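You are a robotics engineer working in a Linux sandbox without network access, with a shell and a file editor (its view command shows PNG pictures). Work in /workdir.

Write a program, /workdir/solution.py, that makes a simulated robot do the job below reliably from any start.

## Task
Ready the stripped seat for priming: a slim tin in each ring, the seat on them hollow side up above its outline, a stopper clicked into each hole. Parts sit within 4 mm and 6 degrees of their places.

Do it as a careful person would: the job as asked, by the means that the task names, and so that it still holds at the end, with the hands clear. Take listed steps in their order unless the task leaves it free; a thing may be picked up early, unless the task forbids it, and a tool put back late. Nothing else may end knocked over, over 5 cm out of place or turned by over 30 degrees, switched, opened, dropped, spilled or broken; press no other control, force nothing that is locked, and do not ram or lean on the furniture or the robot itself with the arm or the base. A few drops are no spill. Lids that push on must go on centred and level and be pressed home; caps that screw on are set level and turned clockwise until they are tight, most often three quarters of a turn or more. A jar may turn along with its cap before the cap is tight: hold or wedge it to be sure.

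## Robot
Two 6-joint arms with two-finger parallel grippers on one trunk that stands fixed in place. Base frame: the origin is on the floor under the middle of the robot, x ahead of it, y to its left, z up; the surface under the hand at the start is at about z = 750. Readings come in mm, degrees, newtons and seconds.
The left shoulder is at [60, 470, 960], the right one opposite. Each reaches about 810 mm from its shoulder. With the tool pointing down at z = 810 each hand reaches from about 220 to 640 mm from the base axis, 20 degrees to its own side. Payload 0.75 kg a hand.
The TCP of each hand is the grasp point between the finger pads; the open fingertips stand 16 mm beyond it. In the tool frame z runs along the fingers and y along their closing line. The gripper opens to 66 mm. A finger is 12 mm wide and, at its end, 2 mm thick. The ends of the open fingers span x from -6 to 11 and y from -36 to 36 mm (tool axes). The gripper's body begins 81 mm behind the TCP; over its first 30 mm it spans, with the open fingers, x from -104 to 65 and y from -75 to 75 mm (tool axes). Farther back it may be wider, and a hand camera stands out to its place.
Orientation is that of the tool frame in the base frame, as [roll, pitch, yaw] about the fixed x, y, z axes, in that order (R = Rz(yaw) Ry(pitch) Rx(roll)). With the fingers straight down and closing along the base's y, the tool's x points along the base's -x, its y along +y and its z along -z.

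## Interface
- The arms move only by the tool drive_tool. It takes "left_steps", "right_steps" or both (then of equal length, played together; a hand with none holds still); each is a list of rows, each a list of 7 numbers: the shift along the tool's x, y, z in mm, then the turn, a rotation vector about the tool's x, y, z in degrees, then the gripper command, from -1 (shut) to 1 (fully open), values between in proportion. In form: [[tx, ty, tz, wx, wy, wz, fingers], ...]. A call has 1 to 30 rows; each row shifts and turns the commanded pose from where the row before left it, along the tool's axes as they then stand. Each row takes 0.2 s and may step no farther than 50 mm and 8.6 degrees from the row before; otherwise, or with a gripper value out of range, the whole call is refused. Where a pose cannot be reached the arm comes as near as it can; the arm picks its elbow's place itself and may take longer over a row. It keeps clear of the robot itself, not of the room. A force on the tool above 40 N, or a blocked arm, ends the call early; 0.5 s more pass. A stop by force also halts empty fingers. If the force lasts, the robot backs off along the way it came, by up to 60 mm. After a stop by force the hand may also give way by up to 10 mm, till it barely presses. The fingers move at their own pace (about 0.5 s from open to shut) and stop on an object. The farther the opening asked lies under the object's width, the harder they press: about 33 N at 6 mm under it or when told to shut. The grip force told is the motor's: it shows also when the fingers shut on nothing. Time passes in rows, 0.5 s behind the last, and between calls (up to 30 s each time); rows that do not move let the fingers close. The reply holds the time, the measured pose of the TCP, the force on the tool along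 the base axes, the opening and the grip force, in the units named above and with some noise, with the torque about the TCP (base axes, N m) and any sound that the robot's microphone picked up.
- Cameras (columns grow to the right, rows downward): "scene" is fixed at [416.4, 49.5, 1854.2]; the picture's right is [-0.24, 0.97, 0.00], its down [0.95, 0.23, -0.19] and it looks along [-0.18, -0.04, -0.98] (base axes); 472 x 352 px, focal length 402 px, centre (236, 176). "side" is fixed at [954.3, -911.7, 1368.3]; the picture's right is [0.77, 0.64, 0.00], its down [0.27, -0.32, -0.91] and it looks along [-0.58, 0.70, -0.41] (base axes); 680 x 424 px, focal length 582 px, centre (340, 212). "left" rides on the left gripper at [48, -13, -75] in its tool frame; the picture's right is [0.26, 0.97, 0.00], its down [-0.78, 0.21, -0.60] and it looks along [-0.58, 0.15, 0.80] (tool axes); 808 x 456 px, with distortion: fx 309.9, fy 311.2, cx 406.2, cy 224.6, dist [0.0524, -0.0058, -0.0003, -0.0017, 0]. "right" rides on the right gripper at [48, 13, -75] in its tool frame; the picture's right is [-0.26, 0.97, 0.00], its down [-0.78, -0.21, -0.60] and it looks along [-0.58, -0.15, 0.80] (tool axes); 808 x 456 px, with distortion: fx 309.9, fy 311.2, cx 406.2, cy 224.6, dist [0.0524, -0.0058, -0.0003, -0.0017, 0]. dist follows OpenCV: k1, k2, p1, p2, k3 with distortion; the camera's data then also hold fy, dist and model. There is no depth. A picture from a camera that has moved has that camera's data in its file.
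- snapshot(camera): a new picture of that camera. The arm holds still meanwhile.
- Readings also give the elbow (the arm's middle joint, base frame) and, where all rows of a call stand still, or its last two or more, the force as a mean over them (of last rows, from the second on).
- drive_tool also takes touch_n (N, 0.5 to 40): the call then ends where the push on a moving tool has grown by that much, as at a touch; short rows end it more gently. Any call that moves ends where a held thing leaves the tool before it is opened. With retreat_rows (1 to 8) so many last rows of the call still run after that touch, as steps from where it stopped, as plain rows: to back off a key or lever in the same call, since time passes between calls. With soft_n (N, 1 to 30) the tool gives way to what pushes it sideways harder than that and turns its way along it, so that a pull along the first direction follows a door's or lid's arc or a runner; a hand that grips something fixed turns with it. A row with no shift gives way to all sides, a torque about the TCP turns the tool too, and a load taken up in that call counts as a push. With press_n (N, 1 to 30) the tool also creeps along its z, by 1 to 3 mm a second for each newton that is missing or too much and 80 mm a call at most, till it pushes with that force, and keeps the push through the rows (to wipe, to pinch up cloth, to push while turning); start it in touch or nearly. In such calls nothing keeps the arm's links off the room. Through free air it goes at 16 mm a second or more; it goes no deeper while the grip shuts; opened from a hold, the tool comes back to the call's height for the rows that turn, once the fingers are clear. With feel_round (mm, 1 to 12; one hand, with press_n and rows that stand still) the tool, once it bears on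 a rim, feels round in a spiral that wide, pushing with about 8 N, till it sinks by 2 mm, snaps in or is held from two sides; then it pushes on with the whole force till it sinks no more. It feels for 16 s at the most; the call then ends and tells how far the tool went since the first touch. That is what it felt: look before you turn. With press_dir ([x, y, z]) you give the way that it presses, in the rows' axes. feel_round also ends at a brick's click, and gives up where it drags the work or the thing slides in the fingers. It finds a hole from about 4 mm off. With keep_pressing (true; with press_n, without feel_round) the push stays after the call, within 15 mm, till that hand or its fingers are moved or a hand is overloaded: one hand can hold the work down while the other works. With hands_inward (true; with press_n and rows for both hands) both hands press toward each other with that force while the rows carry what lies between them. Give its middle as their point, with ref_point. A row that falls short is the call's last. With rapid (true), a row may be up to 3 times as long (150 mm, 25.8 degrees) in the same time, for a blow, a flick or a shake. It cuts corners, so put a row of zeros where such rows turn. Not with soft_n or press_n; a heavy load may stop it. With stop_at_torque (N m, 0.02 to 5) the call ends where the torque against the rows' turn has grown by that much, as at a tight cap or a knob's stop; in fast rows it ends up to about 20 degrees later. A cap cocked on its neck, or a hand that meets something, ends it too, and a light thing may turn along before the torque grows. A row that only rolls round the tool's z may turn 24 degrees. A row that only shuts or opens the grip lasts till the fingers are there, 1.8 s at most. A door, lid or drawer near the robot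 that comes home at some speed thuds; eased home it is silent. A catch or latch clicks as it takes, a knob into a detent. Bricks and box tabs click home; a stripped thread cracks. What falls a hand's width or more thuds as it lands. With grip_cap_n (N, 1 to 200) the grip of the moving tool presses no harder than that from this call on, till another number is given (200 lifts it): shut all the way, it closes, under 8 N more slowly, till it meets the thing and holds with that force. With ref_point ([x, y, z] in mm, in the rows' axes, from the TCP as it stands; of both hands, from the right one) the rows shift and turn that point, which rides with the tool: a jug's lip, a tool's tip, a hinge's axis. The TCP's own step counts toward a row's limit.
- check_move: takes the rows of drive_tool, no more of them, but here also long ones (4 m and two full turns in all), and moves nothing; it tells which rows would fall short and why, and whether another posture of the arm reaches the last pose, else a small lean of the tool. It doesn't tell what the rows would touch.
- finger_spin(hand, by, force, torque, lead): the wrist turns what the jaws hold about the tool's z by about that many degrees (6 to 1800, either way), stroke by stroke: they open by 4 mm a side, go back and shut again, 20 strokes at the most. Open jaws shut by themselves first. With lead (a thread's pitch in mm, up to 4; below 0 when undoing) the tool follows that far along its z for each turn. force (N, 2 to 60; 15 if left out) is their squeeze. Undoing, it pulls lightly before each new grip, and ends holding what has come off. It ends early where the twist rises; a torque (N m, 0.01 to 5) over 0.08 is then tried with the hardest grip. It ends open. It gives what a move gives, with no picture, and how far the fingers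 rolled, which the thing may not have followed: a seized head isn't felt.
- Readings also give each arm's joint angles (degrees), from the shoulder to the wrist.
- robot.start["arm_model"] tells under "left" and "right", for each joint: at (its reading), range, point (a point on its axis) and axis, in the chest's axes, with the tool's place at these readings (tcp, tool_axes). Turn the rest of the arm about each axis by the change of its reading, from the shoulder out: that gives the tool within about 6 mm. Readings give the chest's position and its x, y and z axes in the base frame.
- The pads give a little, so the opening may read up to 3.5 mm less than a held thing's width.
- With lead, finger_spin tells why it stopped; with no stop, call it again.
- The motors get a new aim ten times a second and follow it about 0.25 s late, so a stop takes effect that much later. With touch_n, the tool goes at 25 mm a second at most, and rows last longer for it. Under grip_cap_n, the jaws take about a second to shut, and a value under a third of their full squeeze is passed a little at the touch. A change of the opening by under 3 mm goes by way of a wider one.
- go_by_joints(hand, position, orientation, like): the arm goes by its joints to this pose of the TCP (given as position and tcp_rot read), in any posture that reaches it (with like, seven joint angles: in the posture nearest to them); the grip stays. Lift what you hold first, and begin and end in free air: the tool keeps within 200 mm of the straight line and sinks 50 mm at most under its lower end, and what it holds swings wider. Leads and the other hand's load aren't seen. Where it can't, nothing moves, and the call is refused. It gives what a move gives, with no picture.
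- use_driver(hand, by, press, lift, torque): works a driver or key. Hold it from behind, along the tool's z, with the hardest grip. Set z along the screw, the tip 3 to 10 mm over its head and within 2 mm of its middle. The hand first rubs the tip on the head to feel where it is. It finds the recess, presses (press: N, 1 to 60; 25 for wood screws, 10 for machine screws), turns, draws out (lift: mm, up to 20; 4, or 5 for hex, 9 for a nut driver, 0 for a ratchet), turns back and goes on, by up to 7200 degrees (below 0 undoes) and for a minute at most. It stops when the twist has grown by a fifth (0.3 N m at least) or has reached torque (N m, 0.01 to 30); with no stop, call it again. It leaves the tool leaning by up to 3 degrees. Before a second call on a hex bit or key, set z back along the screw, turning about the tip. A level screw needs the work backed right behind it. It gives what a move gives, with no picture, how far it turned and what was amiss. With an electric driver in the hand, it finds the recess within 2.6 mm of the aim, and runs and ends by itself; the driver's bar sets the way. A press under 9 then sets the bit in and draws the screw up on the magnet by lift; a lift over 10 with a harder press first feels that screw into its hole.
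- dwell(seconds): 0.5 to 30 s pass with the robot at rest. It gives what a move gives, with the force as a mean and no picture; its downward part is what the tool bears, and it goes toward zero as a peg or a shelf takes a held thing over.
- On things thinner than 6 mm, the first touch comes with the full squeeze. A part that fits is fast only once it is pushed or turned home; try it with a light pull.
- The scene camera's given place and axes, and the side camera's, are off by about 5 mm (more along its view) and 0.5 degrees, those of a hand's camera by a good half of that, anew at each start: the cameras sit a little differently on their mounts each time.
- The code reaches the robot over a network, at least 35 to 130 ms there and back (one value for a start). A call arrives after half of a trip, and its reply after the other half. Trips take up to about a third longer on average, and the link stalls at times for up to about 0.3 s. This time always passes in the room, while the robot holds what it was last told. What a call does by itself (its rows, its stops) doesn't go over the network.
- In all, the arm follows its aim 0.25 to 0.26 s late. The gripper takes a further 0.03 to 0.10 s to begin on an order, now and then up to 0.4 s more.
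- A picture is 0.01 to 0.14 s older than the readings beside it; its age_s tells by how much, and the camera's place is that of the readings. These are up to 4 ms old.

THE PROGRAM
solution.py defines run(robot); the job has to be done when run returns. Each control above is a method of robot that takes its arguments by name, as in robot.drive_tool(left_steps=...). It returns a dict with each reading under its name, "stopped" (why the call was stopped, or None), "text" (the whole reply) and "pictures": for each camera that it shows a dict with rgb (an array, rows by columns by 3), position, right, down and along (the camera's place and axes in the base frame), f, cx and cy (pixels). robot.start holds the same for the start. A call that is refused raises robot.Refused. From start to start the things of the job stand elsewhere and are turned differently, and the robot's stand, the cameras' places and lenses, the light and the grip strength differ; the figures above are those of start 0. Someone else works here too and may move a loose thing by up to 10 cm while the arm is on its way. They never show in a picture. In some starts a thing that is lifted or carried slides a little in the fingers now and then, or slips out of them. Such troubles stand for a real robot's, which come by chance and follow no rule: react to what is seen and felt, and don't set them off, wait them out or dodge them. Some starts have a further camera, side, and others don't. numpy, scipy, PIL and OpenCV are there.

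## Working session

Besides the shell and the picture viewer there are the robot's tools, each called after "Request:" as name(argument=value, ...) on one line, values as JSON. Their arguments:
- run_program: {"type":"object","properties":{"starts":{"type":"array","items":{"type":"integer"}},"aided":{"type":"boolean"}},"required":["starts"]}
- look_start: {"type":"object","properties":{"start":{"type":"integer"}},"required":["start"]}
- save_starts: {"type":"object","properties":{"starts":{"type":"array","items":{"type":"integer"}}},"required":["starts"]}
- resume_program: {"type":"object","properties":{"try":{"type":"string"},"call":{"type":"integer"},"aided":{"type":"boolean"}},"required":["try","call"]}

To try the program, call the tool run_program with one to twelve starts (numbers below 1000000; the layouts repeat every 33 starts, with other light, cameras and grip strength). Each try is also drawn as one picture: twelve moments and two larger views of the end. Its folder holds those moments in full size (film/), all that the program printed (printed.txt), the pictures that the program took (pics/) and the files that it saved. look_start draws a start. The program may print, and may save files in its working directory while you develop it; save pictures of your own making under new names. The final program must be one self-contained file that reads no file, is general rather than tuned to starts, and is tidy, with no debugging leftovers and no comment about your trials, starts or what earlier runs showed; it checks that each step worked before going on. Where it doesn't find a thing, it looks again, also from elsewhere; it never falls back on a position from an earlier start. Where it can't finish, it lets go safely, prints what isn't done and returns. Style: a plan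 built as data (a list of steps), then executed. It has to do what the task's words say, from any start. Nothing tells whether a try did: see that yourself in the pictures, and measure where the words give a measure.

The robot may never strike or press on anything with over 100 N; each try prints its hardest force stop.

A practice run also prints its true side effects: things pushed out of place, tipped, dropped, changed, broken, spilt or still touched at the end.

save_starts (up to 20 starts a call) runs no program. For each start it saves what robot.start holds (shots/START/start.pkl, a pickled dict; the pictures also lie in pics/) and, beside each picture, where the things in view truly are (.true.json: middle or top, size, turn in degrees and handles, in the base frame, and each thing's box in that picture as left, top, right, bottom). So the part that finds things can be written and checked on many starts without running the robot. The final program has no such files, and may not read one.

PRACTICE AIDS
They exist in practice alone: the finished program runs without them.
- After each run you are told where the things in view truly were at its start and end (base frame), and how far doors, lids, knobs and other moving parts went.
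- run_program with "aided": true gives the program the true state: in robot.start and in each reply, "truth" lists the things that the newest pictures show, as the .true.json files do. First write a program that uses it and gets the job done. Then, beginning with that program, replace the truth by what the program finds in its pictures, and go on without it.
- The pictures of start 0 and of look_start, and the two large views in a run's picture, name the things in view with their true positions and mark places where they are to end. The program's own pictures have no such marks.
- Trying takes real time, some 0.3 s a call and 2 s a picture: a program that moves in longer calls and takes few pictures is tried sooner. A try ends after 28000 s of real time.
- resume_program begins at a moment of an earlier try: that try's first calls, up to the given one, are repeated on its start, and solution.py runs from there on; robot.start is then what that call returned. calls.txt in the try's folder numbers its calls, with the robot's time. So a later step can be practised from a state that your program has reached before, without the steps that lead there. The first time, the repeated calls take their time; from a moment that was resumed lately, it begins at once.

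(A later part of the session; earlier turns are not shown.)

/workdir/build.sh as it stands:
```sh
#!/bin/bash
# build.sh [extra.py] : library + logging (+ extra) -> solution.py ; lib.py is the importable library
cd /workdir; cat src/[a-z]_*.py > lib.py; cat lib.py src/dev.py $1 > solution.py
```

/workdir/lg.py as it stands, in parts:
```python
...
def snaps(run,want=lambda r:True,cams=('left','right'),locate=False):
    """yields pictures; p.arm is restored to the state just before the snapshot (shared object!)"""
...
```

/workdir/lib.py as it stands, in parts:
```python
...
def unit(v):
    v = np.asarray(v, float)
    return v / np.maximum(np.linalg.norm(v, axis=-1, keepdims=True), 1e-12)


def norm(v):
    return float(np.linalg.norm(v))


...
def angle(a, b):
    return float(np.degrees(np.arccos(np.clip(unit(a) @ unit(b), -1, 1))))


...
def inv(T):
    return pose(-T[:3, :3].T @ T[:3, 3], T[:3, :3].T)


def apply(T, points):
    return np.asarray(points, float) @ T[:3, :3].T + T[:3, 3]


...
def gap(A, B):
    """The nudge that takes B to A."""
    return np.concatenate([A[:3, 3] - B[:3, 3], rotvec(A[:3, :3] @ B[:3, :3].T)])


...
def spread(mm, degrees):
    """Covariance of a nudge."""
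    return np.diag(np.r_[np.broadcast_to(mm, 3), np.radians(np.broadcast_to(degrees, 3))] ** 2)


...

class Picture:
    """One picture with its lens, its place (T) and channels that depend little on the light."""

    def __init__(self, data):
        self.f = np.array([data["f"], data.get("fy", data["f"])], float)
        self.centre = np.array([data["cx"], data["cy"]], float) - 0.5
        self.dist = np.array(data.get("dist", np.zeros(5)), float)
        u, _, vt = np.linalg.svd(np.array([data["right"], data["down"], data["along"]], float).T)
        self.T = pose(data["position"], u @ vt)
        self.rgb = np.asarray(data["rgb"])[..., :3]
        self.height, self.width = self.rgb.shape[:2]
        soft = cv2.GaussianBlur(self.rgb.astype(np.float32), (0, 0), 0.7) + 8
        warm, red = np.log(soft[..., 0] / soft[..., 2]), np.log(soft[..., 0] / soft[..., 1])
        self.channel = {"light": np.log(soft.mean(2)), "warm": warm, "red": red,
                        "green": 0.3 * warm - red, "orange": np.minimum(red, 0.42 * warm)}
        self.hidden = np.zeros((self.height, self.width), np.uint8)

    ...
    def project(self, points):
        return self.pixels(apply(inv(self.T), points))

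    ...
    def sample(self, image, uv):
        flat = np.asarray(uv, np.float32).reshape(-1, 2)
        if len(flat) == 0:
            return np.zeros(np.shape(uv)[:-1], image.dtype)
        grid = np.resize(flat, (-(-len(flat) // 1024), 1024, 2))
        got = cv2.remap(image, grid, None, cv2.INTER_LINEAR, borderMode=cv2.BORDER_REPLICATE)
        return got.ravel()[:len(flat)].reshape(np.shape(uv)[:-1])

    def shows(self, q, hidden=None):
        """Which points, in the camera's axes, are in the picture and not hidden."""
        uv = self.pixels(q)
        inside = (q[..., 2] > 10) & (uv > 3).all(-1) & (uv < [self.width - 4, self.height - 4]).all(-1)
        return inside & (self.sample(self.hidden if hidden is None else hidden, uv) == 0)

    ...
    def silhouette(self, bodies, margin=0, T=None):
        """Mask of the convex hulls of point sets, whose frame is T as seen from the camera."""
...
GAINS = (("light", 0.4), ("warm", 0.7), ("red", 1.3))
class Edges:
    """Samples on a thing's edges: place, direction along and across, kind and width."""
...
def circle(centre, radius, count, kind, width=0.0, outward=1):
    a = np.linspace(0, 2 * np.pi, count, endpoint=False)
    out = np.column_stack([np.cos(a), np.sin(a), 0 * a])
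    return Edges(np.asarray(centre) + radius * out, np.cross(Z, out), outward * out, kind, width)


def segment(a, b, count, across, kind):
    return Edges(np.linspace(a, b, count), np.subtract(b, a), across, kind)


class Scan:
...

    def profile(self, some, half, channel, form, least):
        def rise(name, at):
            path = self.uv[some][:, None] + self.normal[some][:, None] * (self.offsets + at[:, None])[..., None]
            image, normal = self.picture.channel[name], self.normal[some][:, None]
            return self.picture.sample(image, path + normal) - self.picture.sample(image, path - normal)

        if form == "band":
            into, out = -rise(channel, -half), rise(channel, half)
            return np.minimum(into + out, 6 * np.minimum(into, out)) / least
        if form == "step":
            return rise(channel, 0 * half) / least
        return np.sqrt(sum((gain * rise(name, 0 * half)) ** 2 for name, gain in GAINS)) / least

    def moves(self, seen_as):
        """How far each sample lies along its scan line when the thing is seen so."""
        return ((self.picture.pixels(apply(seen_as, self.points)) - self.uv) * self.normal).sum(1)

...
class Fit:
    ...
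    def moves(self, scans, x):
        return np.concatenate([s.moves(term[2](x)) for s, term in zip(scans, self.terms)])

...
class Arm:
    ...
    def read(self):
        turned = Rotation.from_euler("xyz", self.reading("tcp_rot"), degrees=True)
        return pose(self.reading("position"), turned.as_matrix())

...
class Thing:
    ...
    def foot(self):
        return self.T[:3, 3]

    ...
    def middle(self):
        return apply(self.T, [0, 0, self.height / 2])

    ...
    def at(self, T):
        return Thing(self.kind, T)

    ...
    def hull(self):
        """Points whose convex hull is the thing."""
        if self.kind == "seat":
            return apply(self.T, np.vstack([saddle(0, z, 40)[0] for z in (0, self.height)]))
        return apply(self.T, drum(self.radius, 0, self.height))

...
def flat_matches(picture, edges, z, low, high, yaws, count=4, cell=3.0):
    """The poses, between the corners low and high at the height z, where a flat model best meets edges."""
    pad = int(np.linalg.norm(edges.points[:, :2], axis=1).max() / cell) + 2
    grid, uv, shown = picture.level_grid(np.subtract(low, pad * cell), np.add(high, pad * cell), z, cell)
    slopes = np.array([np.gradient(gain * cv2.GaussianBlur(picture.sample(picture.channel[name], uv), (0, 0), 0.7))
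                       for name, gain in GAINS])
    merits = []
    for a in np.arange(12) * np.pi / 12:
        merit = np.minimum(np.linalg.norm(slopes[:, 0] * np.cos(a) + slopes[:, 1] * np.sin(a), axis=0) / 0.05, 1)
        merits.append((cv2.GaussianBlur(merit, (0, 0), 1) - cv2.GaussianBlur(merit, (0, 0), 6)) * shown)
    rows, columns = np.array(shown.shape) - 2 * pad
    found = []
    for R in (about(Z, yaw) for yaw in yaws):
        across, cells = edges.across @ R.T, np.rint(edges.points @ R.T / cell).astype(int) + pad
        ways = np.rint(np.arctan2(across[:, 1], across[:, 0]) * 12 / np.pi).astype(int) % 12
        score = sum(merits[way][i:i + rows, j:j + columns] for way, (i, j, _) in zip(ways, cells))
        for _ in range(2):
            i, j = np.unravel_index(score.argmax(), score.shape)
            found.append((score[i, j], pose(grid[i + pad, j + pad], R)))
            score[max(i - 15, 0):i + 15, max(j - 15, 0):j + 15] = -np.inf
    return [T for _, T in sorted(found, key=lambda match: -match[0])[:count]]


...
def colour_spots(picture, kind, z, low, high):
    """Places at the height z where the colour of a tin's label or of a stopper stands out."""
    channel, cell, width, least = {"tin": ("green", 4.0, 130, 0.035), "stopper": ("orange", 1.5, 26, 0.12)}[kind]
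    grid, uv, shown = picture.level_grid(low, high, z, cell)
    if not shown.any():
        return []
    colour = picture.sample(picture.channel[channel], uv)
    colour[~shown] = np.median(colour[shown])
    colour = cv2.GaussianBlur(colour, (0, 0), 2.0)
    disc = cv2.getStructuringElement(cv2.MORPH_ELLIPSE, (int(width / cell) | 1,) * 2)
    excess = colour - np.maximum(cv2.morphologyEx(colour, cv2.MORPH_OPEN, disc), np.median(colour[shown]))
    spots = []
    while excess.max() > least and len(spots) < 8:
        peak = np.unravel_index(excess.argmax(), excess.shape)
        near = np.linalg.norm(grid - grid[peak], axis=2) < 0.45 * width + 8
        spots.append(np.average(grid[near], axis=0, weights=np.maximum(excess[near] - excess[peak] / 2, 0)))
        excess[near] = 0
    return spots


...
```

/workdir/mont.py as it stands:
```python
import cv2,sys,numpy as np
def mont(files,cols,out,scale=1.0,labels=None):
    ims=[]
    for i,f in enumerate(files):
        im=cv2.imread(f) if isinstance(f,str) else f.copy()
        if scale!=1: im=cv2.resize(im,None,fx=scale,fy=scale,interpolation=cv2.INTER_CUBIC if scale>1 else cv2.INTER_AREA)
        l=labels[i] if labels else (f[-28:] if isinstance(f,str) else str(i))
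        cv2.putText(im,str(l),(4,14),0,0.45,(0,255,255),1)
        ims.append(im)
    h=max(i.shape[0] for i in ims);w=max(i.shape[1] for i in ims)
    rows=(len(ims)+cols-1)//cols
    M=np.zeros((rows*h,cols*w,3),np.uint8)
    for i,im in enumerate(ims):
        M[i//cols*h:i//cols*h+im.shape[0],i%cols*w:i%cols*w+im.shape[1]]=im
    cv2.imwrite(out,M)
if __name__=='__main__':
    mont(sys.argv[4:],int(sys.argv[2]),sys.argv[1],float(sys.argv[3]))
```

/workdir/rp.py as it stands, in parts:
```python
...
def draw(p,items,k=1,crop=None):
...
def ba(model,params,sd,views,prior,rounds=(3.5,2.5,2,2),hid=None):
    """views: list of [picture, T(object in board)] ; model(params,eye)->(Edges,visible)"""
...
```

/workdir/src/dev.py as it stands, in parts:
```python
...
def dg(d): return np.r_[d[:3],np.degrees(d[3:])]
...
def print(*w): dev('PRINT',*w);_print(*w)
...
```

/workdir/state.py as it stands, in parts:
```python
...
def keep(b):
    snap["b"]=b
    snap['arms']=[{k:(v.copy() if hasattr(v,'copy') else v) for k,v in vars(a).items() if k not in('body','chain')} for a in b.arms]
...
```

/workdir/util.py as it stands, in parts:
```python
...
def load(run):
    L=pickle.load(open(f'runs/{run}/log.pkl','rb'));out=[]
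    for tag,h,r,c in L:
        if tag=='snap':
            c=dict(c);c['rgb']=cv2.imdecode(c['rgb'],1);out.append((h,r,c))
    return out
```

View /workdir/v/a.png

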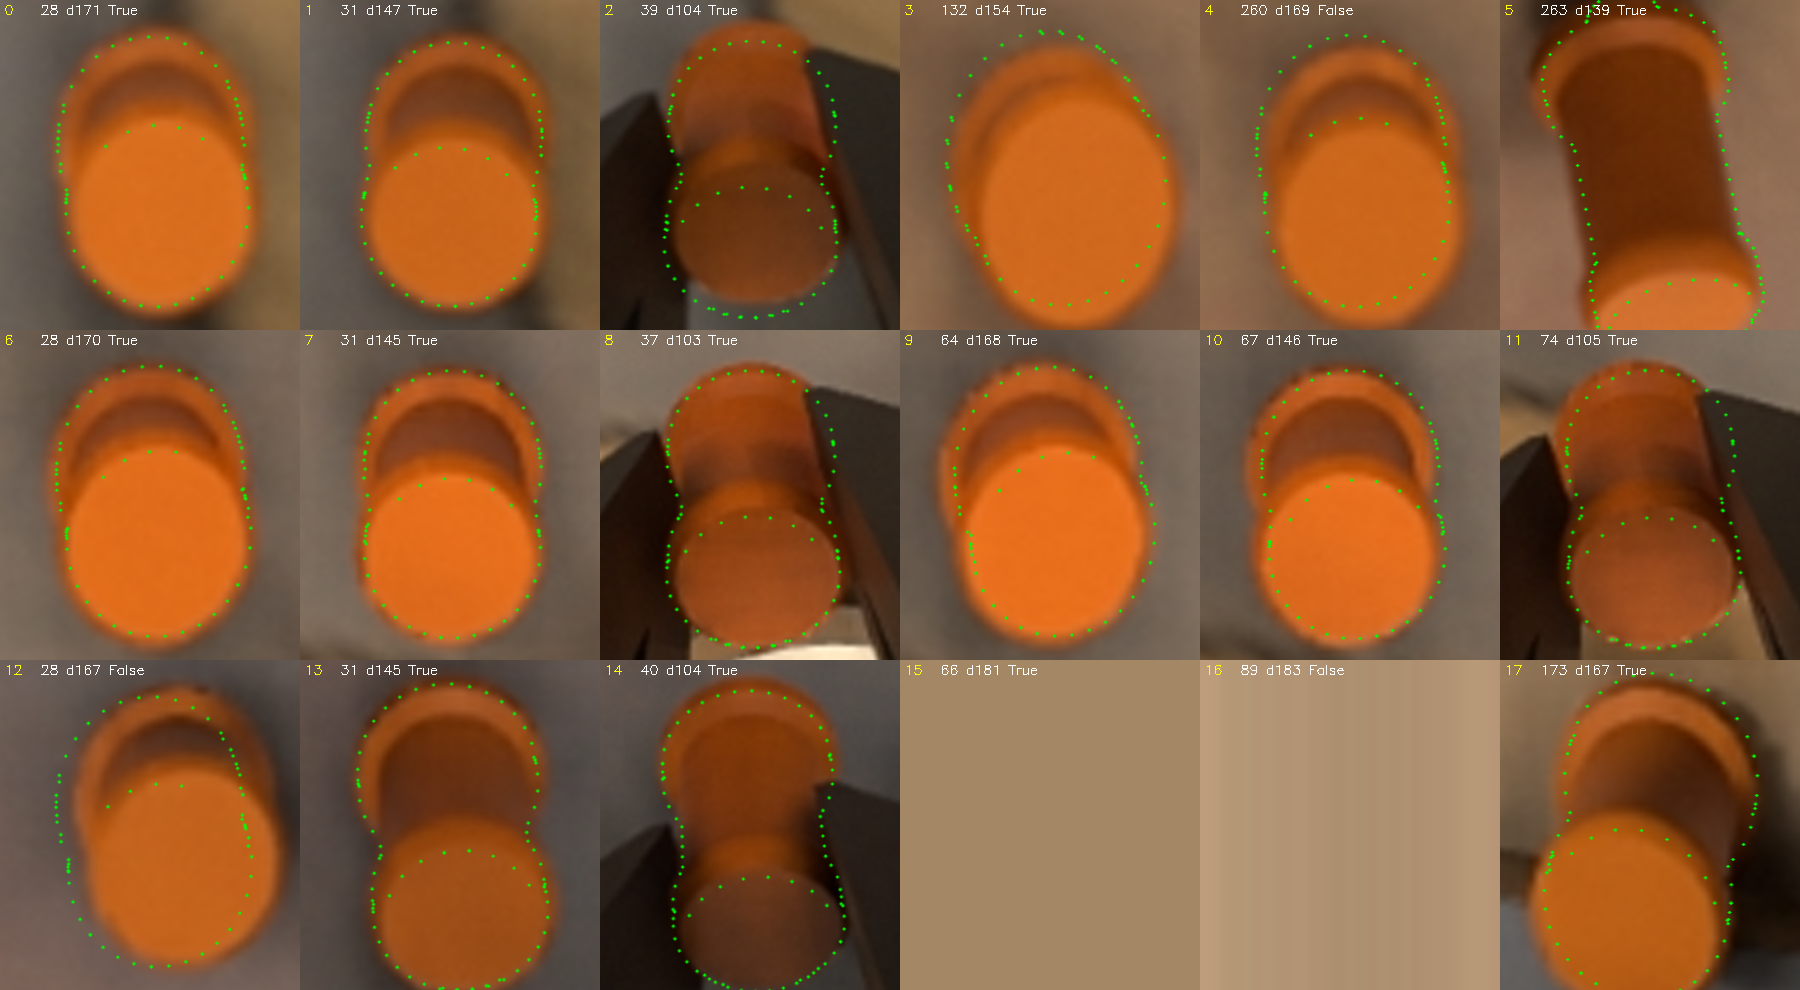

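```bash
cd /workdir && cat > nt.sh <<'E'
#!/bin/bash
# nt.sh RUN n0 n1 : compact notes
awk -v a=${2:-0} -v b=${3:-99999} '{n=$1;gsub(/[][]/,"",n); if(n+0>=a&&n+0<=b)print}' runs/$1/notes.txt | sed 's/(array(/(/; s/), array(/ /; s/  */ /g; s/\[ /[/g; s/look_at_seat/LS/; s/check_hold/CH/; s/ seat / /; s/tilt 0 //g; s/stopper/st/g' | cut -c1-170
E
chmod +x nt.sh; ./nt.sh 017_start3 255 640
```

```text
[258] LS left [3.4 -85.9 100. ] yaw -1.6 | err [0.4 0.1 0. ] yaw -2.0 ([0, 79] [0., 95.]))
[266] LS right [2.7 -85.8 100. ] yaw -1.9 | err [-0.3 0.2 -0. ] yaw -2.0 ([0, 54] [0., 63.]))
[266] CH right [6.7 0.2 9.3] axis [-53.6 0.3 -84.4] w 11.70 st [-56. -18.7 142.4] tilt 1 | err [-3. -1.7 2.4] tilt 13
[271] LS right [2.5 -86. 100. ] yaw -2.2 | err [-0.5 -0. -0. ] yaw -2.0 ([5, 40] [100., 63.]))
[271] CH right [7. 0.3 9.1] axis [-53.5 0.4 -84.5] w 11.70 st [-54.5 -22. 114.3] | err [-2.5 -2. 1.3] tilt 14
[277] push 1 [-0.1 0.1 7.3] [0.1 0.7 2.6] 
[278] force 4 [0.2 0.8 2.6] 
[279] force 8 [0.3 1. 2.5] 
[280] force 13 [0.1 0.8 2.4] 
[281] force 19 [0.1 0.5 1.6] 
[283] LS right [2.7 -86. 100. ] yaw -2.2 | err [-0.3 -0. -0. ] yaw -2.0 ([2, 44] [100., 63.]))
[283] CH right [6.8 0.3 9.2] axis [-52.7 0.5 -85. ] w 11.70 st [-52. -21.3 117.2] tilt 1 | err [-3. -1.3 1.2] tilt 14
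[292] push 2 [1.5 -1.2 8.2] [2.3 -0. 5.6] 
[294] LS right [2.8 -86. 100. ] yaw -2.4 | err [-0.2 0. -0. ] yaw -2.0 ([5, 39] [100., 63.]))
[294] CH right [6.8 0.4 9.3] axis [-54.4 0.6 -83.9] w 11.70 st [-55.7 -21.2 116.8] tilt 1 | err [-2.7 -1.2 1.8] tilt 14
[301] push 3 [-0.1 -0. 7.4] [0.7 0.5 3.1] 
[303] LS right [3. -86. 100.] yaw -2.6 | err [-0. 0. -0.] yaw -2.0 ([4, 40] [100., 66.]))
[303] CH right [6.8 0.3 9.4] axis [-53.9 0.6 -84.2] w 11.70 st [-53.5 -20.1 115.8] | err [-2.5 -1.1 1.8] tilt 13
[312] push 4 [0.4 -0.8 6.9] [0.1 1.3 2.4] 
[313] force 4 [0.3 1.4 1.9] 
[314] force 8 [0.4 1.2 1.9] 
[315] force 13 [0.4 0.8 1.8] 
[316] force 19 [0.2 0.7 2. ] 
[318] LS right [3.2 -85.9 100. ] yaw -2.5 | err [-0.8 0.1 -0. ] yaw -2.0 ([2, 55] [100., 68.]))
[318] CH right [6.7 0.3 9.2] axis [-53.3 0.7 -84.6] w 11.70 st [-51.1 -20.6 119.8] | err [-3.1 -1.6 1.8] tilt 13
[327] push 5 [-0. 0.8 8.1] [0.3 0.7 3.2] 
[329] LS right [3.3 -85.8 100. ] yaw -2.6 | err [-0.7 0.2 -0. ] yaw -2.0 ([3, 44] [100., 68.]))
[329] CH right [6.8 0.4 9.3] axis [-54.1 0.5 -84.1] w 11.70 st [-52.4 -22.9 117.5] tilt 1 | err [-2.4 -1.9 1.5] tilt 14
[333] push 6 [0.6 -0.2 6.9] [-1.1 0.3 2.7] 
[334] force 4 [-0.8 0.4 2.5] 
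[335] force 8 [-0.1 0.8 2.4] 
[336] force 13 [0.1 0.7 2.2] 
[337] force 19 [0.3 0.6 2. ] 
[339] LS right [3.2 -85.8 100. ] yaw -2.7 | err [-0.8 0.2 -0. ] yaw -3.0 ([2, 46] [100., 69.]))
[339] CH right [6.8 0.4 9.2] axis [-53.9 0.7 -84.2] w 11.70 st [-49.6 -22.6 115.2] | err [-2.6 -1.6 2.2] tilt 13
[342] push 7 [-0.6 0.1 7.3] [0.5 0.5 2.9] 
[343] force 4 [0.9 0.9 2.6] 
[344] force 8 [0.8 0.8 2.5] 
[345] force 13 [0.8 0.7 2.4] 
[346] force 19 [0.4 0.6 2. ] 
[348] LS right [3.4 -85.7 100. ] yaw -2.7 | err [-0.6 0.3 -0. ] yaw -3.0 ([2, 44] [100., 71.]))
[348] CH right [6.8 0.4 9.3] axis [-55.7 0.6 -83. ] w 11.70 st [-51.4 -22.1 115.9] tilt 1 | err [-2.4 -1.1 1.9] tilt 13
[352] push 8 [-0.3 0.4 6.8] [0.3 1. 2.7] 
[353] force 4 [0.3 1. 2.4] 
[354] force 8 [0.3 0.8 2.3] 
[355] force 13 [0.2 0.6 2.4] 
[356] force 19 [0.4 0.6 2.1] 
[358] LS right [3.6 -85.5 100. ] yaw -2.7 | err [-0.4 0.5 -0. ] yaw -3.0 ([1, 51] [100., 69.]))
[358] CH right [6.6 0.4 9.3] axis [-53.1 0.7 -84.7] w 11.70 st [-49.7 -22.5 117.6] tilt 2 | err [-2.7 -1.5 1.6] tilt 12
[367] push 9 [-0.7 -1.1 9.3] [1.1 -0.6 5.3] 
[368] PRINT Not yet so that a st is clicked into the near rear hole: the st does not snap in.
[373] == the parts are found clock 516.60
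[383] [3.9 -84.2 100. ] yaw -3.1 | err [1.9 0.8 0. ] yaw -3.0
[383] tin [0.5 -26.7 41.3] tilt 1 | err [-1.5 1.3 -4.7] tilt 0
[383] tin [0.8 -162.7 42.2] tilt 1 | err [0.8 1.3 -3.8] tilt 0
[383] st [65.6 -25.9 110. ] | err [2.6 -0.9 2. ] tilt 0
[383] st [-51.8 -18.3 109.1] | err [1.2 1.7 0.1] tilt 0
[383] st [-74.7 -451. 5.1] | err [0.3 1. 1.1] tilt 0
[383] == a st is clicked into the near rear hole clock 538.80
[386] inspect left st [-52.9 -19.3 115. ] tilt 1 | err [0.1 0.7 6. ] tilt 0
[399] CH left [6.1 -0.2 13.9] axis [-38.7 -0.1 -92.2] w 11.40 st [-54.5 -17.8 151.7] tilt 2 | err [-1.5 2.2 2.7] tilt 2
[401] LS left [2.4 -85.2 99.9] yaw -2.9 | err [0.4 -0.2 -0.1] yaw -3.0 ([23, 109] [88., 75.]))
[405] LS right [1.6 -83.9 99.9] yaw -2.9 | err [-0.4 1.1 -0.1] yaw -3.0 ([5, 78] [100., 60.]))
[412] LS left [2.3 -84.1 100. ] yaw -2.9 | err [0.3 0.9 -0. ] yaw -3.0 ([20, 77] [95., 66.]))
[412] CH left [6. -0.3 14.5] axis [-36.2 -0. -93.2] w 11.30 st [-48.4 -21.7 143.7] tilt 2 | err [-1.4 2.3 2.7] tilt 2
[415] LS left [1.7 -84.4 99.3] tilt 2 yaw -3.5 | err [-0.3 0.6 -0.7] yaw -3.0 None
[415] CH left [6.4 -0.3 13.9] axis [-34.1 0.3 -94. ] w 11.30 st [-53.5 -18.8 117.5] tilt 1 | err [-1.5 2.2 3.5] tilt 4
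[417] push 1 [0.4 0.2 7.2] [3.1 -3.2 6.3] 
[419] LS left [3.2 -84.5 97.9] tilt 2 yaw -2.6 | err [1.2 0.5 -2.1] yaw -3.0 None
[419] CH left [6.8 -0.4 13.5] axis [-35.2 0.7 -93.6] w 11.30 st [-53.3 -20.2 117. ] tilt 1 | err [-2.3 2.8 4. ] tilt 7
[428] push 2 [0.2 -0.3 8.4] [1.5 -1.9 7.7] 
[430] LS left [3.6 -86.3 95.3] tilt 4 yaw -3.4 | err [1.6 -1.3 -4.7] yaw -3.0 None
[430] CH left [6.9 -0.4 13.3] axis [-35.7 0.9 -93.4] w 11.30 st [-50.7 -21.7 115.6] | err [-1.7 2.3 3.6] tilt 7
[439] push 3 [1.4 -1.7 10. ] [3. -4.1 8.7] 
[441] LS left [2.2 -84.5 100. ] yaw -3.0 | err [0.2 -0.5 -0. ] yaw -3.0 ([15, 43] [100., 54.]))
[441] CH left [6.9 -0.5 13.3] axis [-44. 1.6 -89.8] w 11.40 st [-47.9 -25.2 114.2] tilt 4 | err [-0.9 1.8 3.2] tilt 11
[450] push 4 [0.9 -0.8 8.7] [2.7 -3.7 6.1] 
[452] LS left [3.8 -82.9 100. ] yaw -3.4 | err [1.8 2.1 0. ] yaw -3.0 ([17, 31] [100., 55.]))
[452] CH left [6.9 -0.4 13.3] axis [-44.1 1.6 -89.7] w 11.40 st [-52.8 -18.7 113. ] | err [-0.8 1.3 1. ] tilt 8
[461] push 5 [0.3 1.1 7. ] [1.7 -0.4 4.9] 
[463] LS left [4.1 -82.5 100. ] yaw -3.5 | err [2.1 2.5 0. ] yaw -3.0 ([19, 33] [100., 57.]))
[463] CH left [6.9 -0.4 13.3] axis [-43.1 1.7 -90.2] w 11.40 st [-50.3 -15.5 113.8] | err [-1.3 1.5 0.8] tilt 9
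[472] push 6 [1.5 -1.4 5.7] [2.3 -2.5 4.7] 
[474] LS left [4.2 -82.6 100. ] yaw -3.4 | err [1.2 2.4 0. ] yaw -3.0 ([18, 32] [100., 52.]))
[474] CH left [6.8 -0.5 13.3] axis [-42. 1.6 -90.7] w 11.40 st [-51.1 -16.1 117.5] tilt 1 | err [-1.1 1.9 1.5] tilt 9
[483] push 7 [-0.1 0.4 7.9] [2.1 -1. 4.5] 
[485] LS left [4.5 -82.6 100. ] yaw -3.3 | err [1.5 2.4 0. ] yaw -3.0 ([20, 37] [100., 51.]))
[485] CH left [6.9 -0.4 13.2] axis [-39.6 1.4 -91.8] w 11.40 st [-50.6 -18.8 119.3] tilt 2 | err [-0.6 2.2 1.3] tilt 10
[491] push 8 [-0.6 0.1 6.8] [1.4 -0.8 5.4] 
[493] LS left [4.7 -82.4 100. ] yaw -3.1 | err [1.7 2.6 0. ] yaw -3.0 ([17, 31] [100., 44.]))
[493] CH left [7. -0.3 13. ] axis [-38.6 1.2 -92.2] w 11.40 st [-48.8 -18.5 118.1] tilt 1 | err [-0.8 2.5 1.1] tilt 11
[498] push 9 [0.4 0.3 7.4] [1.4 -0.3 5. ] 
[499] PRINT Not yet so that a st is clicked into the near rear hole: the st does not snap in.
[504] == the parts are found clock 673.70
[516] [0.6 -79.8 100. ] yaw -4.0 | err [1.6 1.2 0. ] yaw -4.0
[516] tin [0.5 -26.7 41.3] tilt 1 | err [-1.5 1.3 -4.7] tilt 0
[516] tin [0.8 -162.7 42.2] tilt 1 | err [0.8 1.3 -3.8] tilt 0
[516] st [63.2 -22.4 110. ] | err [2.2 -0.4 2. ] tilt 0
[516] st [-53.9 -13.4 109.6] | err [1.1 1.6 0.6] tilt 0
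[516] st [-74.7 -451. 5. ] tilt 1 | err [0.3 1. 1. ] tilt 0
[516] == a st is clicked into the near rear hole clock 701.30
[518] inspect left st [-55.3 -14.1 115. ] tilt 1 | err [-0.3 0.9 6. ] tilt 0
[532] CH left [4.4 -0.2 13.3] axis [-37. -0.5 -92.9] w 11.80 st [-55.4 -12.4 152.5] tilt 2 | err [-1.4 1.6 1.5] tilt 1
[534] LS left [-1.2 -80.1 99.8] yaw -3.7 | err [-0.2 -0.1 -0.2] yaw -4.0 ([26, 107] [93., 73.]))
[538] LS right [-1.7 -80.6 100. ] yaw -4.1 | err [-0.7 -0.6 -0. ] yaw -4.0 ([9, 57] [100., 53.]))
[545] LS left [-0.7 -79.6 100. ] yaw -3.7 | err [0.3 0.4 -0. ] yaw -4.0 ([16, 79] [94., 63.]))
[545] CH left [4.5 -0.3 13.3] axis [-35.2 -0.5 -93.6] w 11.80 st [-54.7 -11.6 146.6] tilt 1 | err [-0.7 2.4 2.6] tilt 3
[547] LS left [0.3 -80. 97.9] tilt 2 yaw -3.4 | err [1.3 0. -2.1] yaw -4.0 None
[547] CH left [4.8 -0.4 13. ] axis [-35.7 -0.5 -93.4] w 11.80 st [-54.4 -14.1 116.7] | err [-1.4 0.9 2.7] tilt 4
[550] push 1 [-0.1 -0. 7.6] [1.7 -2. 6.9] 
[552] LS left [0.9 -79.8 97.3] tilt 2 yaw -2.8 | err [1.9 0.2 -2.7] yaw -4.0 None
[552] CH left [5. -0.4 12.7] axis [-35.9 -0.4 -93.3] w 11.80 st [-53.8 -14.6 115.3] | err [-1.8 1.4 3.3] tilt 5
[561] push 2 [0. -0.3 8.4] [1.7 -2.5 7.4] 
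[563] LS left [1.1 -79.8 97.5] tilt 2 yaw -2.9 | err [2.1 0.2 -2.5] yaw -4.0 None
[563] CH left [5.3 -0.5 12.2] axis [-37.1 -0.3 -92.9] w 11.80 st [-53.8 -14.9 116.2] tilt 1 | err [-1.8 2.1 3.2] tilt 7
[572] push 3 [0.5 -0.6 8.2] [1.6 -2.7 7.4] 
[574] LS left [1.7 -80.1 97.4] tilt 3 yaw -2.7 | err [2.7 -0.1 -2.6] yaw -4.0 None
[574] CH left [5.6 -0.5 11.5] axis [-35.6 -0.2 -93.4] w 11.80 st [-54.7 -15.3 115.9] tilt 1 | err [-1.7 1.7 3.9] tilt 9
[583] push 4 [0.4 -0.6 8.7] [1.7 -1.6 8.4] 
[585] LS left [1.4 -79.6 98.1] tilt 2 yaw -2.7 | err [2.4 0.4 -1.9] yaw -4.0 None
[585] CH left [5.8 -0.5 11.2] axis [-36. 0.2 -93.3] w 11.80 st [-52.1 -16.7 115.3] tilt 1 | err [-2.1 2.3 3.3] tilt 10
[594] push 5 [0.1 0.1 8.1] [1. -1.2 7.9] 
[596] LS left [1.4 -79.7 97.1] tilt 3 yaw -2.8 | err [2.4 0.3 -2.9] yaw -4.0 None
[596] CH left [5.7 -0.5 11.2] axis [-36.3 0. -93.2] w 11.80 st [-55.2 -13.3 115. ] tilt 1 | err [-1.2 1.7 4. ] tilt 12
[605] push 6 [-0.8 0.6 5.9] [0.4 -0.6 4.7] 
[607] LS left [2. -80.7 96.7] tilt 3 yaw -2.9 | err [2. 0.3 -3.3] yaw -4.0 None
[607] CH left [6.2 -0.4 10.7] axis [-38.4 0.2 -92.3] w 11.80 st [-54.9 -13.5 113.1] tilt 1 | err [-1.9 2.5 3.1] tilt 16
[614] push 7 [-0.2 0. 6.6] [0.2 -0.2 5.3] 
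[616] LS left [3.1 -81.2 97.7] tilt 2 yaw -2.8 | err [2.1 -0.2 -2.3] yaw -4.0 None
[616] CH left [6. -0.4 10.8] axis [-40.6 -0.2 -91.4] w 11.80 st [-52.7 -18.1 116.5] tilt 1 | err [-1.7 1.9 2.5] tilt 16
[625] push 8 [0.4 0.6 6.6] [0.7 -0.4 4.5] 
[627] LS left [3.6 -81.7 97.1] tilt 3 yaw -3.4 | err [2.6 0.3 -2.9] yaw -4.0 None
[627] CH left [6.1 -0.4 10.7] axis [-40.7 -0.6 -91.3] w 11.80 st [-51.5 -14.8 113.3] | err [-1.5 2.2 3.3] tilt 18
[636] push 9 [1. 0.5 7.2] [1. -0.1 4.5] 
[637] PRINT Not yet so that a st is clicked into the near rear hole: the st does not snap in.
```

```bash
cd /workdir && cat > u2.py <<'E'
from lg import *
V=[]
for run in ('017_start0','017_start27','017_start3'):
    for p in snaps(run,locate=False):
        for t in [t for t in p.true if t.kind=='stopper']:
            d=norm(t.middle-p.T[:3,3]);a=angle(p.T[:3,3]-t.middle,Z)
            if d<175 and a>48 and t.t['tilt']<4 and p.shows(apply(inv(p.T),[t.middle]))[0]:
                V.append((a,d,run[9:],p.n,draw(p,[],d/22,(t.middle,360,500)),p.held is not None))
V.sort(key=lambda v:-v[0]);print([(round(v[0]),round(v[1]),v[2],v[3],v[5]) for v in V])
S=V[:20:2]
mont([v[4] for v in S],5,'v/a.png',1,[f'{v[0]:.0f} d{v[1]:.0f} {v[2]} {v[3]}' for v in S])
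E
python u2.py
```

```text
[(74, 97, '3', 252, True), (73, 98, '27', 396, True), (69, 99, '0', 271, True), (68, 101, '27', 445, True), (67, 100, '27', 490, True), (61, 140, '3', 243, False), (61, 117, '3', 686, False), (59, 137, '27', 390, False), (57, 104, '3', 680, True), (56, 139, '0', 263, False), (56, 137, '0', 315, False), (56, 140, '27', 483, False), (56, 104, '3', 729, True), (55, 105, '3', 718, True), (55, 105, '3', 693, True), (55, 105, '3', 708, True), (55, 140, '27', 434, False), (54, 105, '3', 698, True), (51, 95, '3', 532, True), (51, 97, '3', 228, True), (50, 96, '3', 399, True), (50, 95, '3', 187, True), (50, 97, '3', 217, True), (50, 141, '3', 671, False), (49, 96, '3', 210, True), (49, 97, '3', 198, True), (49, 149, '3', 740, False), (49, 96, '3', 412, True), (49, 97, '3', 203, True), (48, 96, '3', 545, True)]
```

View /workdir/v/a.png

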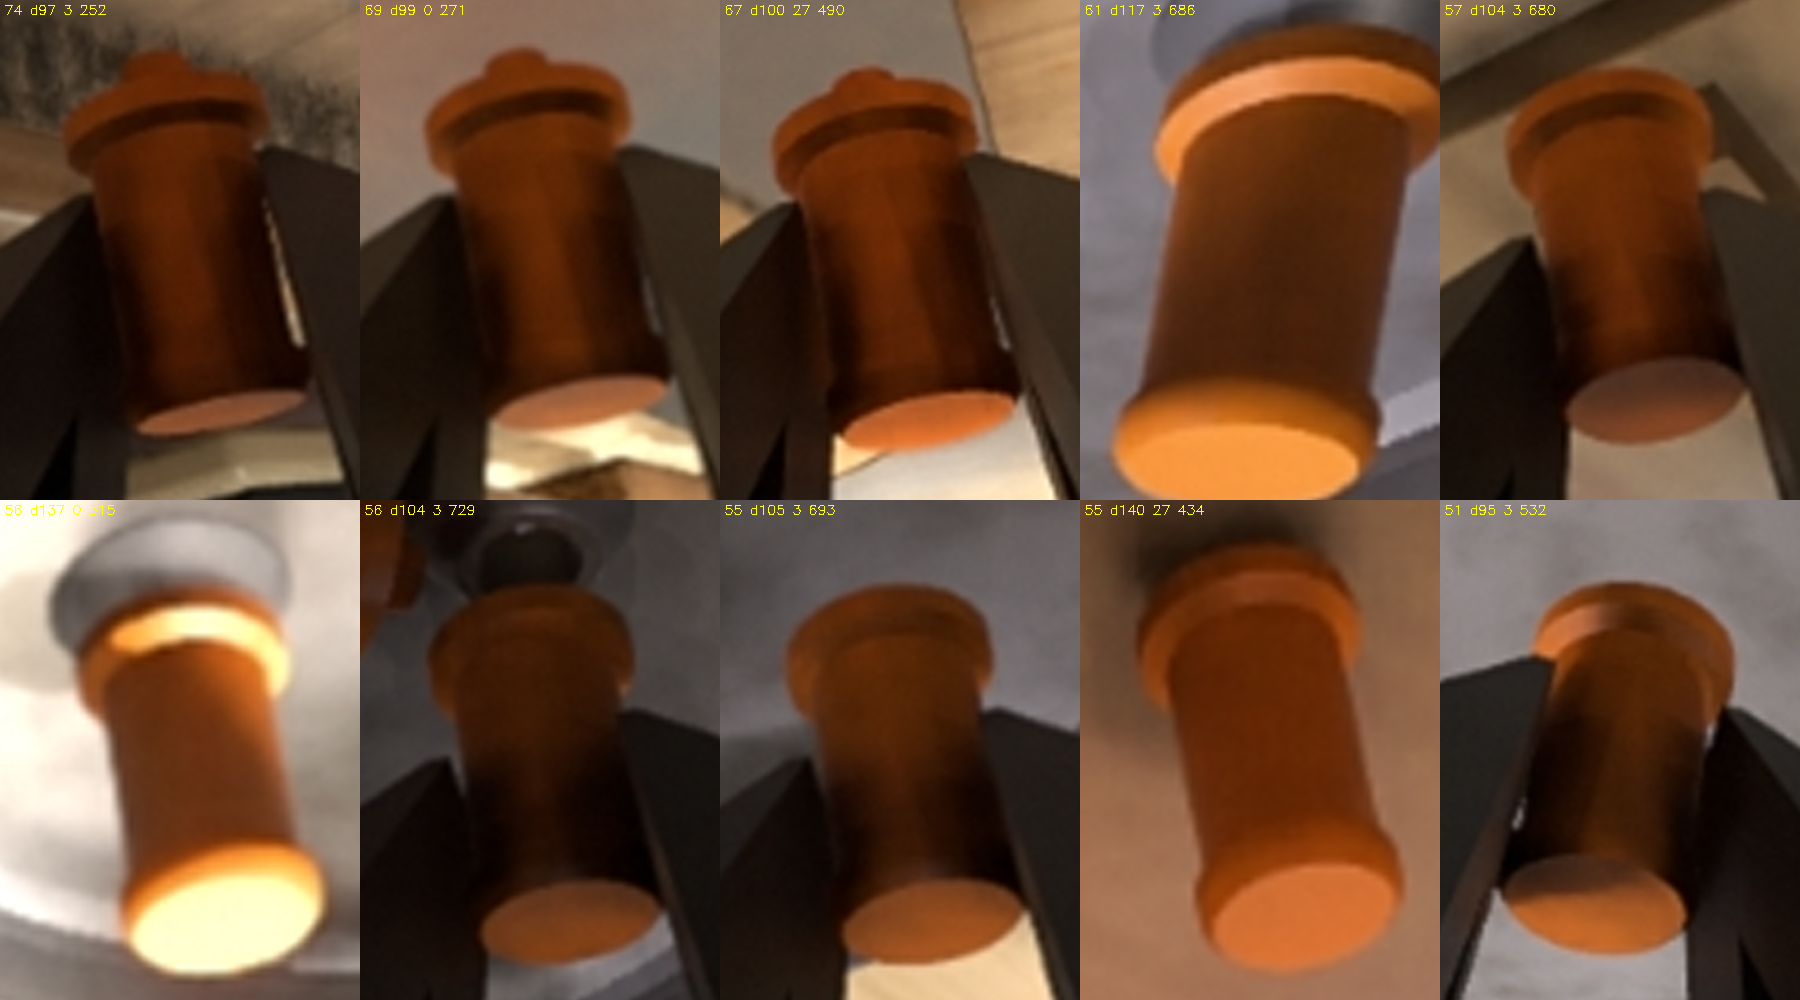

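```bash
cd /workdir && cat > u3.py <<'E'
from lg import *
# collect crops of stoppers and tins with well located cameras
out={'stopper':[],'tin':[]}
for run in ('017_start0','017_start27','017_start3'):
    for p in snaps(run,locate=True):
        if p.fit is None or p.fit.found[0]<60:continue
        for t in p.true:
            if t.kind=='seat':continue
            d=norm(t.middle-p.T[:3,3])
            if d<(260 if t.kind=='stopper' else 400) and t.t['tilt']<3 and p.shows(apply(inv(p.T),[t.middle]))[0]:
                others=[o.hull() for o in p.true if o is not t and (o.kind=='tin' and norm(o.middle-p.T[:3,3])<d or o.kind=='seat' and o.foot[2]>t.middle[2])]
                hid=p.hidden|p.silhouette(others,3)
                if p.sample(hid,p.project(t.middle[None]))[0]:continue
                held=p.held is not None and norm(apply(p.tool,p.held.middle)-t.middle)<15
                out[t.kind].append(dict(c=p.r and {k:v for k,v in p.body.robot.c.items() if k!='rgb'},png=cv2.imencode('.png',p.rgb)[1],T=p.T,hidden=cv2.imencode('.png',hid)[1],thing=t.T,held=held,run=run,n=p.n,d=d,tilt=t.t['tilt'],tool=p.tool,mount=p.mount))
pickle.dump(out,open('views.pkl','wb'));print({k:len(v) for k,v in out.items()})
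for k in out:print([(round(v['d']),round(angle(v['T'][:3,3]-v['thing'][:3,3],Z)),int(v['held'])) for v in out[k]])
E
time python u3.py
```

```text
{'stopper': 30, 'tin': 130}
[(171, 12, 0), (147, 16, 0), (104, 26, 1), (139, 52, 0), (99, 62, 1), (170, 11, 0), (192, 28, 0), (142, 12, 0), (145, 17, 0), (169, 33, 0), (168, 12, 0), (146, 17, 0), (105, 26, 1), (137, 54, 0), (99, 66, 1), (141, 50, 0), (257, 69, 0), (101, 61, 1), (169, 10, 0), (140, 51, 0), (100, 61, 1), (145, 27, 0), (104, 33, 1), (256, 25, 0), (246, 45, 0), (167, 22, 0), (134, 36, 0), (138, 56, 0), (98, 66, 1), (141, 46, 0)]
[(320, 41, 0), (319, 40, 0), (356, 50, 0), (347, 49, 0), (314, 46, 0), (261, 27, 0), (261, 27, 0), (310, 44, 0), (239, 29, 0), (324, 36, 0), (334, 38, 0), (201, 40, 0), (288, 41, 0), (216, 21, 0), (175, 21, 0), (121, 19, 0), (232, 48, 0), (123, 20, 0), (304, 44, 0), (216, 21, 0), (308, 20, 0), (342, 30, 0), (374, 52, 0), (347, 49, 0), (332, 37, 0), (348, 40, 0), (233, 33, 0), (223, 31, 0), (298, 44, 0), (212, 20, 0), (248, 40, 0), (175, 12, 0), (104, 16, 1), (224, 46, 0), (104, 17, 1), (306, 42, 0), (221, 19, 0), (105, 27, 1), (222, 20, 0), (278, 30, 0), (278, 30, 0), (280, 40, 0), (291, 42, 0), (262, 28, 0), (262, 28, 0), (271, 38, 0), (277, 39, 0), (342, 37, 0), (311, 33, 0), (210, 42, 0), (181, 35, 0), (172, 42, 0), (212, 20, 0), (178, 21, 0), (106, 26, 1), (106, 26, 1), (222, 20, 0), (312, 16, 0), (341, 30, 0), (209, 20, 0), (108, 18, 1), (222, 20, 0), (346, 49, 0), (339, 48, 0), (314, 44, 0), (211, 19, 0), (181, 13, 0), (109, 18, 1), (109, 18, 1), (222, 20, 0), (378, 44, 0), (345, 39, 0), (289, 27, 0), (214, 19, 0), (180, 20, 0), (108, 24, 1), (109, 22, 1), (223, 20, 0), (178, 12, 0), (108, 17, 1), (109, 17, 1), (220, 20, 0), (348, 42, 0), (367, 50, 0), (281, 74, 0), (298, 54, 0), (312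, 56, 0), (178, 62, 0), (291, 53, 0), (291, 53, 0), (313, 56, 0), (290, 54, 0), (293, 54, 0), (343, 59, 0), (313, 56, 0), (292, 54, 0), (353, 46, 0), (352, 46, 0), (370, 53, 0), (237, 17, 0), (236, 17, 0), (274, 38, 0), (336, 37, 0), (384, 45, 0), (294, 29, 0), (302, 31, 0), (216, 20, 0), (175, 31, 0), (102, 34, 1), (223, 19, 0), (220, 20, 0), (107, 19, 1), (221, 19, 0), (214, 62, 0), (233, 70, 0), (352, 59, 0), (312, 56, 0), (351, 60, 0), (310, 56, 0), (354, 59, 0), (314, 56, 0), (353, 60, 0), (311, 56, 0), (353, 60, 0), (311, 56, 0), (311, 56, 0), (313, 56, 0), (311, 56, 0), (312, 56, 0), (310, 55, 0)]
real	0m17.834s
user	0m30.781s
sys	0m0.970s
```

```bash
cd /workdir && cp -r src src_017 && python - <<'E'
s=open('src/b_pictures.py').read()
s=s.replace('''        soft = cv2.GaussianBlur(self.rgb.astype(np.float32), (0, 0), 0.7) + 8
        warm, red = np.log(soft[..., 0] / soft[..., 2]), np.log(soft[..., 0] / soft[..., 1])
        self.channel = {"light": np.log(soft.mean(2)), "warm": warm, "red": red,
                        "green": 0.3 * warm - red, "orange": np.minimum(red, 0.42 * warm)}
''','''        self.soft = cv2.GaussianBlur(255 * (self.rgb.astype(np.float32) / 255) ** GAMMA, (0, 0), 0.7) + FLOOR
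        self.around = cv2.GaussianBlur(self.soft, (0, 0), AROUND)
''')
s=s.replace('''class Picture:
    """One picture with its lens, its place (T) and channels that depend little on the light."""
''','''GAMMA, FLOOR, AROUND = 1.0, 8, 4.0
# Channels that depend little on the light, from the logarithms or the relative changes of red, green and blue.
CHANNELS = {"light": lambda c: c.mean(-1), "warm": lambda c: c[..., 0] - c[..., 2], "red": lambda c: c[..., 0] - c[..., 1],
            "green": lambda c: c @ np.float32([-0.7, 1, -0.3]),
            "orange": lambda c: np.minimum(c[..., 0] - c[..., 1], 0.42 * (c[..., 0] - c[..., 2]))}


class Picture:
    """One picture with its lens, its place (T) and a mask of what is hidden."""
''')
s=s.replace('''        flat = np.asarray(uv, np.float32).reshape(-1, 2)
        if len(flat) == 0:
            return np.zeros(np.shape(uv)[:-1], image.dtype)
''','''        flat, shape = np.asarray(uv, np.float32).reshape(-1, 2), np.shape(uv)[:-1] + image.shape[2:]
        if len(flat) == 0:
            return np.zeros(shape, image.dtype)
''')
s=s.replace('''        return got.ravel()[:len(flat)].reshape(np.shape(uv)[:-1])
''','''        return got.ravel()[:np.prod(shape, dtype=int)].reshape(shape)

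    def channel(self, name, uv):
        return CHANNELS[name](np.log(self.sample(self.soft, uv)))
''')
old=s[s.index('    def profile(self, some'):s.index('    def moves(self, seen_as)')]
s=s.replace(old,'''    def profile(self, some, half, channel, form, least):
        def rise(at):
            picture, normal = self.picture, self.normal[some][:, None]
            path = self.uv[some][:, None] + normal * (self.offsets + at[:, None])[..., None]
            change = picture.sample(picture.soft, path + normal) - picture.sample(picture.soft, path - normal)
            return change / picture.sample(picture.around, path) / GAMMA

        if form == "band":
            into, out = -CHANNELS[channel](rise(-half)), CHANNELS[channel](rise(half))
            return np.minimum(into + out, 6 * np.minimum(into, out)) / least
        change = rise(0 * half)
        if form == "step":
            return CHANNELS[channel](change) / least
        return np.sqrt(sum((gain * CHANNELS[name](change)) ** 2 for name, gain in GAINS)) / least

''')
open('src/b_pictures.py','w').write(s)
s=open('src/f_sight.py').read()
s=s.replace('picture.sample(picture.channel[name], uv)','picture.channel(name, uv)').replace('picture.sample(picture.channel[channel], uv)','picture.channel(channel, uv)')
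open('src/f_sight.py','w').write(s)
E
./build.sh
cat > ba_st.py <<'E'
import lib,sys
from lg import *
def views(kind,keep=lambda v:True):
    out=[]
    for v in pickle.load(open('views.pkl','rb'))[kind]:
        if not keep(v):continue
        p=Picture({**v['c'],'rgb':cv2.imdecode(v['png'],1)});p.T=v['T'];p.hidden=cv2.imdecode(v['hidden'],0);p.v=v;out.append([p,v['thing']])
    return out
def turned(profile,eye,count,counts,creases):
    """all candidate edges with fixed counts, and which show"""
    r,z=np.array(profile,float).T
    normals=unit(np.vstack([[0,-1],np.column_stack([np.diff(z),-np.diff(r)]),[0,1]]))
    far,bearing,parts,ok,cr,lab=np.hypot(*eye[:2]),np.arctan2(eye[1],eye[0]),[],[],[],[]
    for k in range(len(r)):
        rim,(out,up)=circle(z[k]*Z,r[k],count,'any'),normals[k]+normals[k+1]
        parts.append(Edges(rim.points,rim.tangents,-out*rim.across-up*Z,'orange'));ok+=[True]*count;cr+=[k in creases]*count;lab+=[k]*count
        out,up=normals[k+1];cos=(out*r[k]-up*(eye[2]-z[k]))/max(out*far,1e-6)
        for a in (bearing+np.array([1,-1])*np.arccos(np.clip(cos,-1,1))) if k+1<len(r) and counts[k] else ():
            way=np.array([np.cos(a),np.sin(a),0]);ends=[r[j]*way+z[j]*Z for j in(k,k+1)]
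            parts.append(segment(*ends,2+counts[k],-way,'orange')[1:-1]);ok+=[abs(cos)<1]*counts[k];cr+=[False]*counts[k];lab+=[k+.5]*counts[k]
    edges=sum(parts[1:],parts[0])
    p,sight=edges.points[:,None],unit(eye-edges.points)[:,None]
    nearest=-(p*sight)[...,:2].sum(2)/np.maximum((sight[...,:2]**2).sum(2),1e-9)
    steps=np.hstack([nearest,(z-p[...,2])/np.where(abs(sight[...,2])<1e-6,1e-6,sight[...,2])])
    q=p+sight*steps[...,None]
    inside=np.interp(q[...,2],np.r_[z[0]-.01,z,z[-1]+.01],np.r_[0,r,0])-np.hypot(q[...,0],q[...,1])
    sil=inside.max(1)<0.02*r.max();front=np.where(steps>0,inside,0).max(1)<0.02*r.max();deep=inside.max(1)>0.12*r.max()
    inner=np.array(cr)&front&deep
    edges.kind=np.where(inner,'any',KIND);edges.lab=np.array(lab);edges.inner=inner
    return edges,np.array(ok)&(sil|inner)
KIND='any'
def prof(P):
    r0,r1,z1,zs,rf,zf,rs,zc,zb0,rb,zb1,zb2,rt,H=P
    return [(r0,0),(r1,z1),(r1,zs-.02),(rf,zs),(rf,zf),(rs,zc),(rs,zb0),(rb,zb1),(rb,zb2),(rt,H)]
def model(P,eye): return turned(prof(P),eye,32,[1,1,0,1,0,10,0,0,0],(4,5,9))
P0=[2.2,3.2,2,4.7,7.5,6.7,5.7,7.7,21.5,6.5,23.5,24.7,5.7,26]
if __name__=='__main__':
  for g,fl,ar in eval(sys.argv[1]):
    lib.GAMMA,lib.FLOOR,lib.AROUND=g,fl,ar;print('gamma',g,fl,ar)
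    V=views('stopper',lambda v:v['d']<200)
    P,Ts=ba(model,P0,np.array([.5,.3,.5,.3,1,1,1,1,1,1,1,1,1,.05]),V,spread([.8,.8,.4],[.7,.7,.1]),rounds=(3,2,1.5))
    D=np.array([dg(gap(T,v[1])) for T,v in zip(Ts,V)]);print(D.mean(0),D.std(0))
  ims=[]
  for (p,_),T in zip(V,Ts):
    e,vis=model(P,apply(inv(T),p.T[:3,3]));ims.append(draw(p,[(apply(T,e.points[vis]),(0,255,0))],p.v['d']/28,(apply(T,13*Z),270,380)))
  mont(ims[1::2][:14],7,'v/a.png')
E
time python ba_st.py "[(2.2,2,4),(1.0,8,4)]"
```

```text
gamma 2.2 2 4
params [ 2.4   3.33  1.89  4.52  7.42  6.29  5.78  7.14 20.63  6.67 23.7  24.82  5.96 25.96] rms 0.24 inl 0.7
params [ 2.35  3.22  1.49  4.33  7.43  6.06  5.82  7.01 20.92  6.72 23.7  24.72  5.95 25.96] rms 0.17 inl 0.8
params [ 2.31  3.32  1.51  4.18  7.42  5.99  5.83  6.96 21.06  6.72 23.54 24.68  5.93 25.95] rms 0.17 inl 0.86
sd     [0.06 0.18 0.23 0.06 0.02 0.06 0.02 0.06 0.36 0.02 0.15 0.1  0.03 0.06]
[ 0.22  0.12 -0.13  0.27 -0.4   0.  ] [0.62 0.69 0.37 0.52 0.71 0.  ]
gamma 1.0 8 4
params [ 2.29  3.4   2.15  4.71  7.4   6.56  5.64  7.25 20.81  6.67 23.86 24.94  5.95 26.  ] rms 0.32 inl 0.71
params [ 2.26  3.31  1.93  4.72  7.37  6.37  5.66  7.22 20.89  6.7  23.87 24.96  5.96 26.04] rms 0.22 inl 0.8
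params [ 2.24  3.39  1.77  4.72  7.38  6.3   5.69  7.21 20.97  6.71 23.83 24.94  5.95 26.03] rms 0.2 inl 0.83
sd     [0.05 0.25 0.3  0.07 0.02 0.06 0.02 0.06 0.38 0.02 0.14 0.1  0.03 0.06]
[ 0.08 -0.07 -0.06 -0.2   0.02  0.  ] [0.58 0.59 0.54 0.5  0.64 0.  ]
real	0m36.887s
user	0m39.211s
sys	0m0.423s
```

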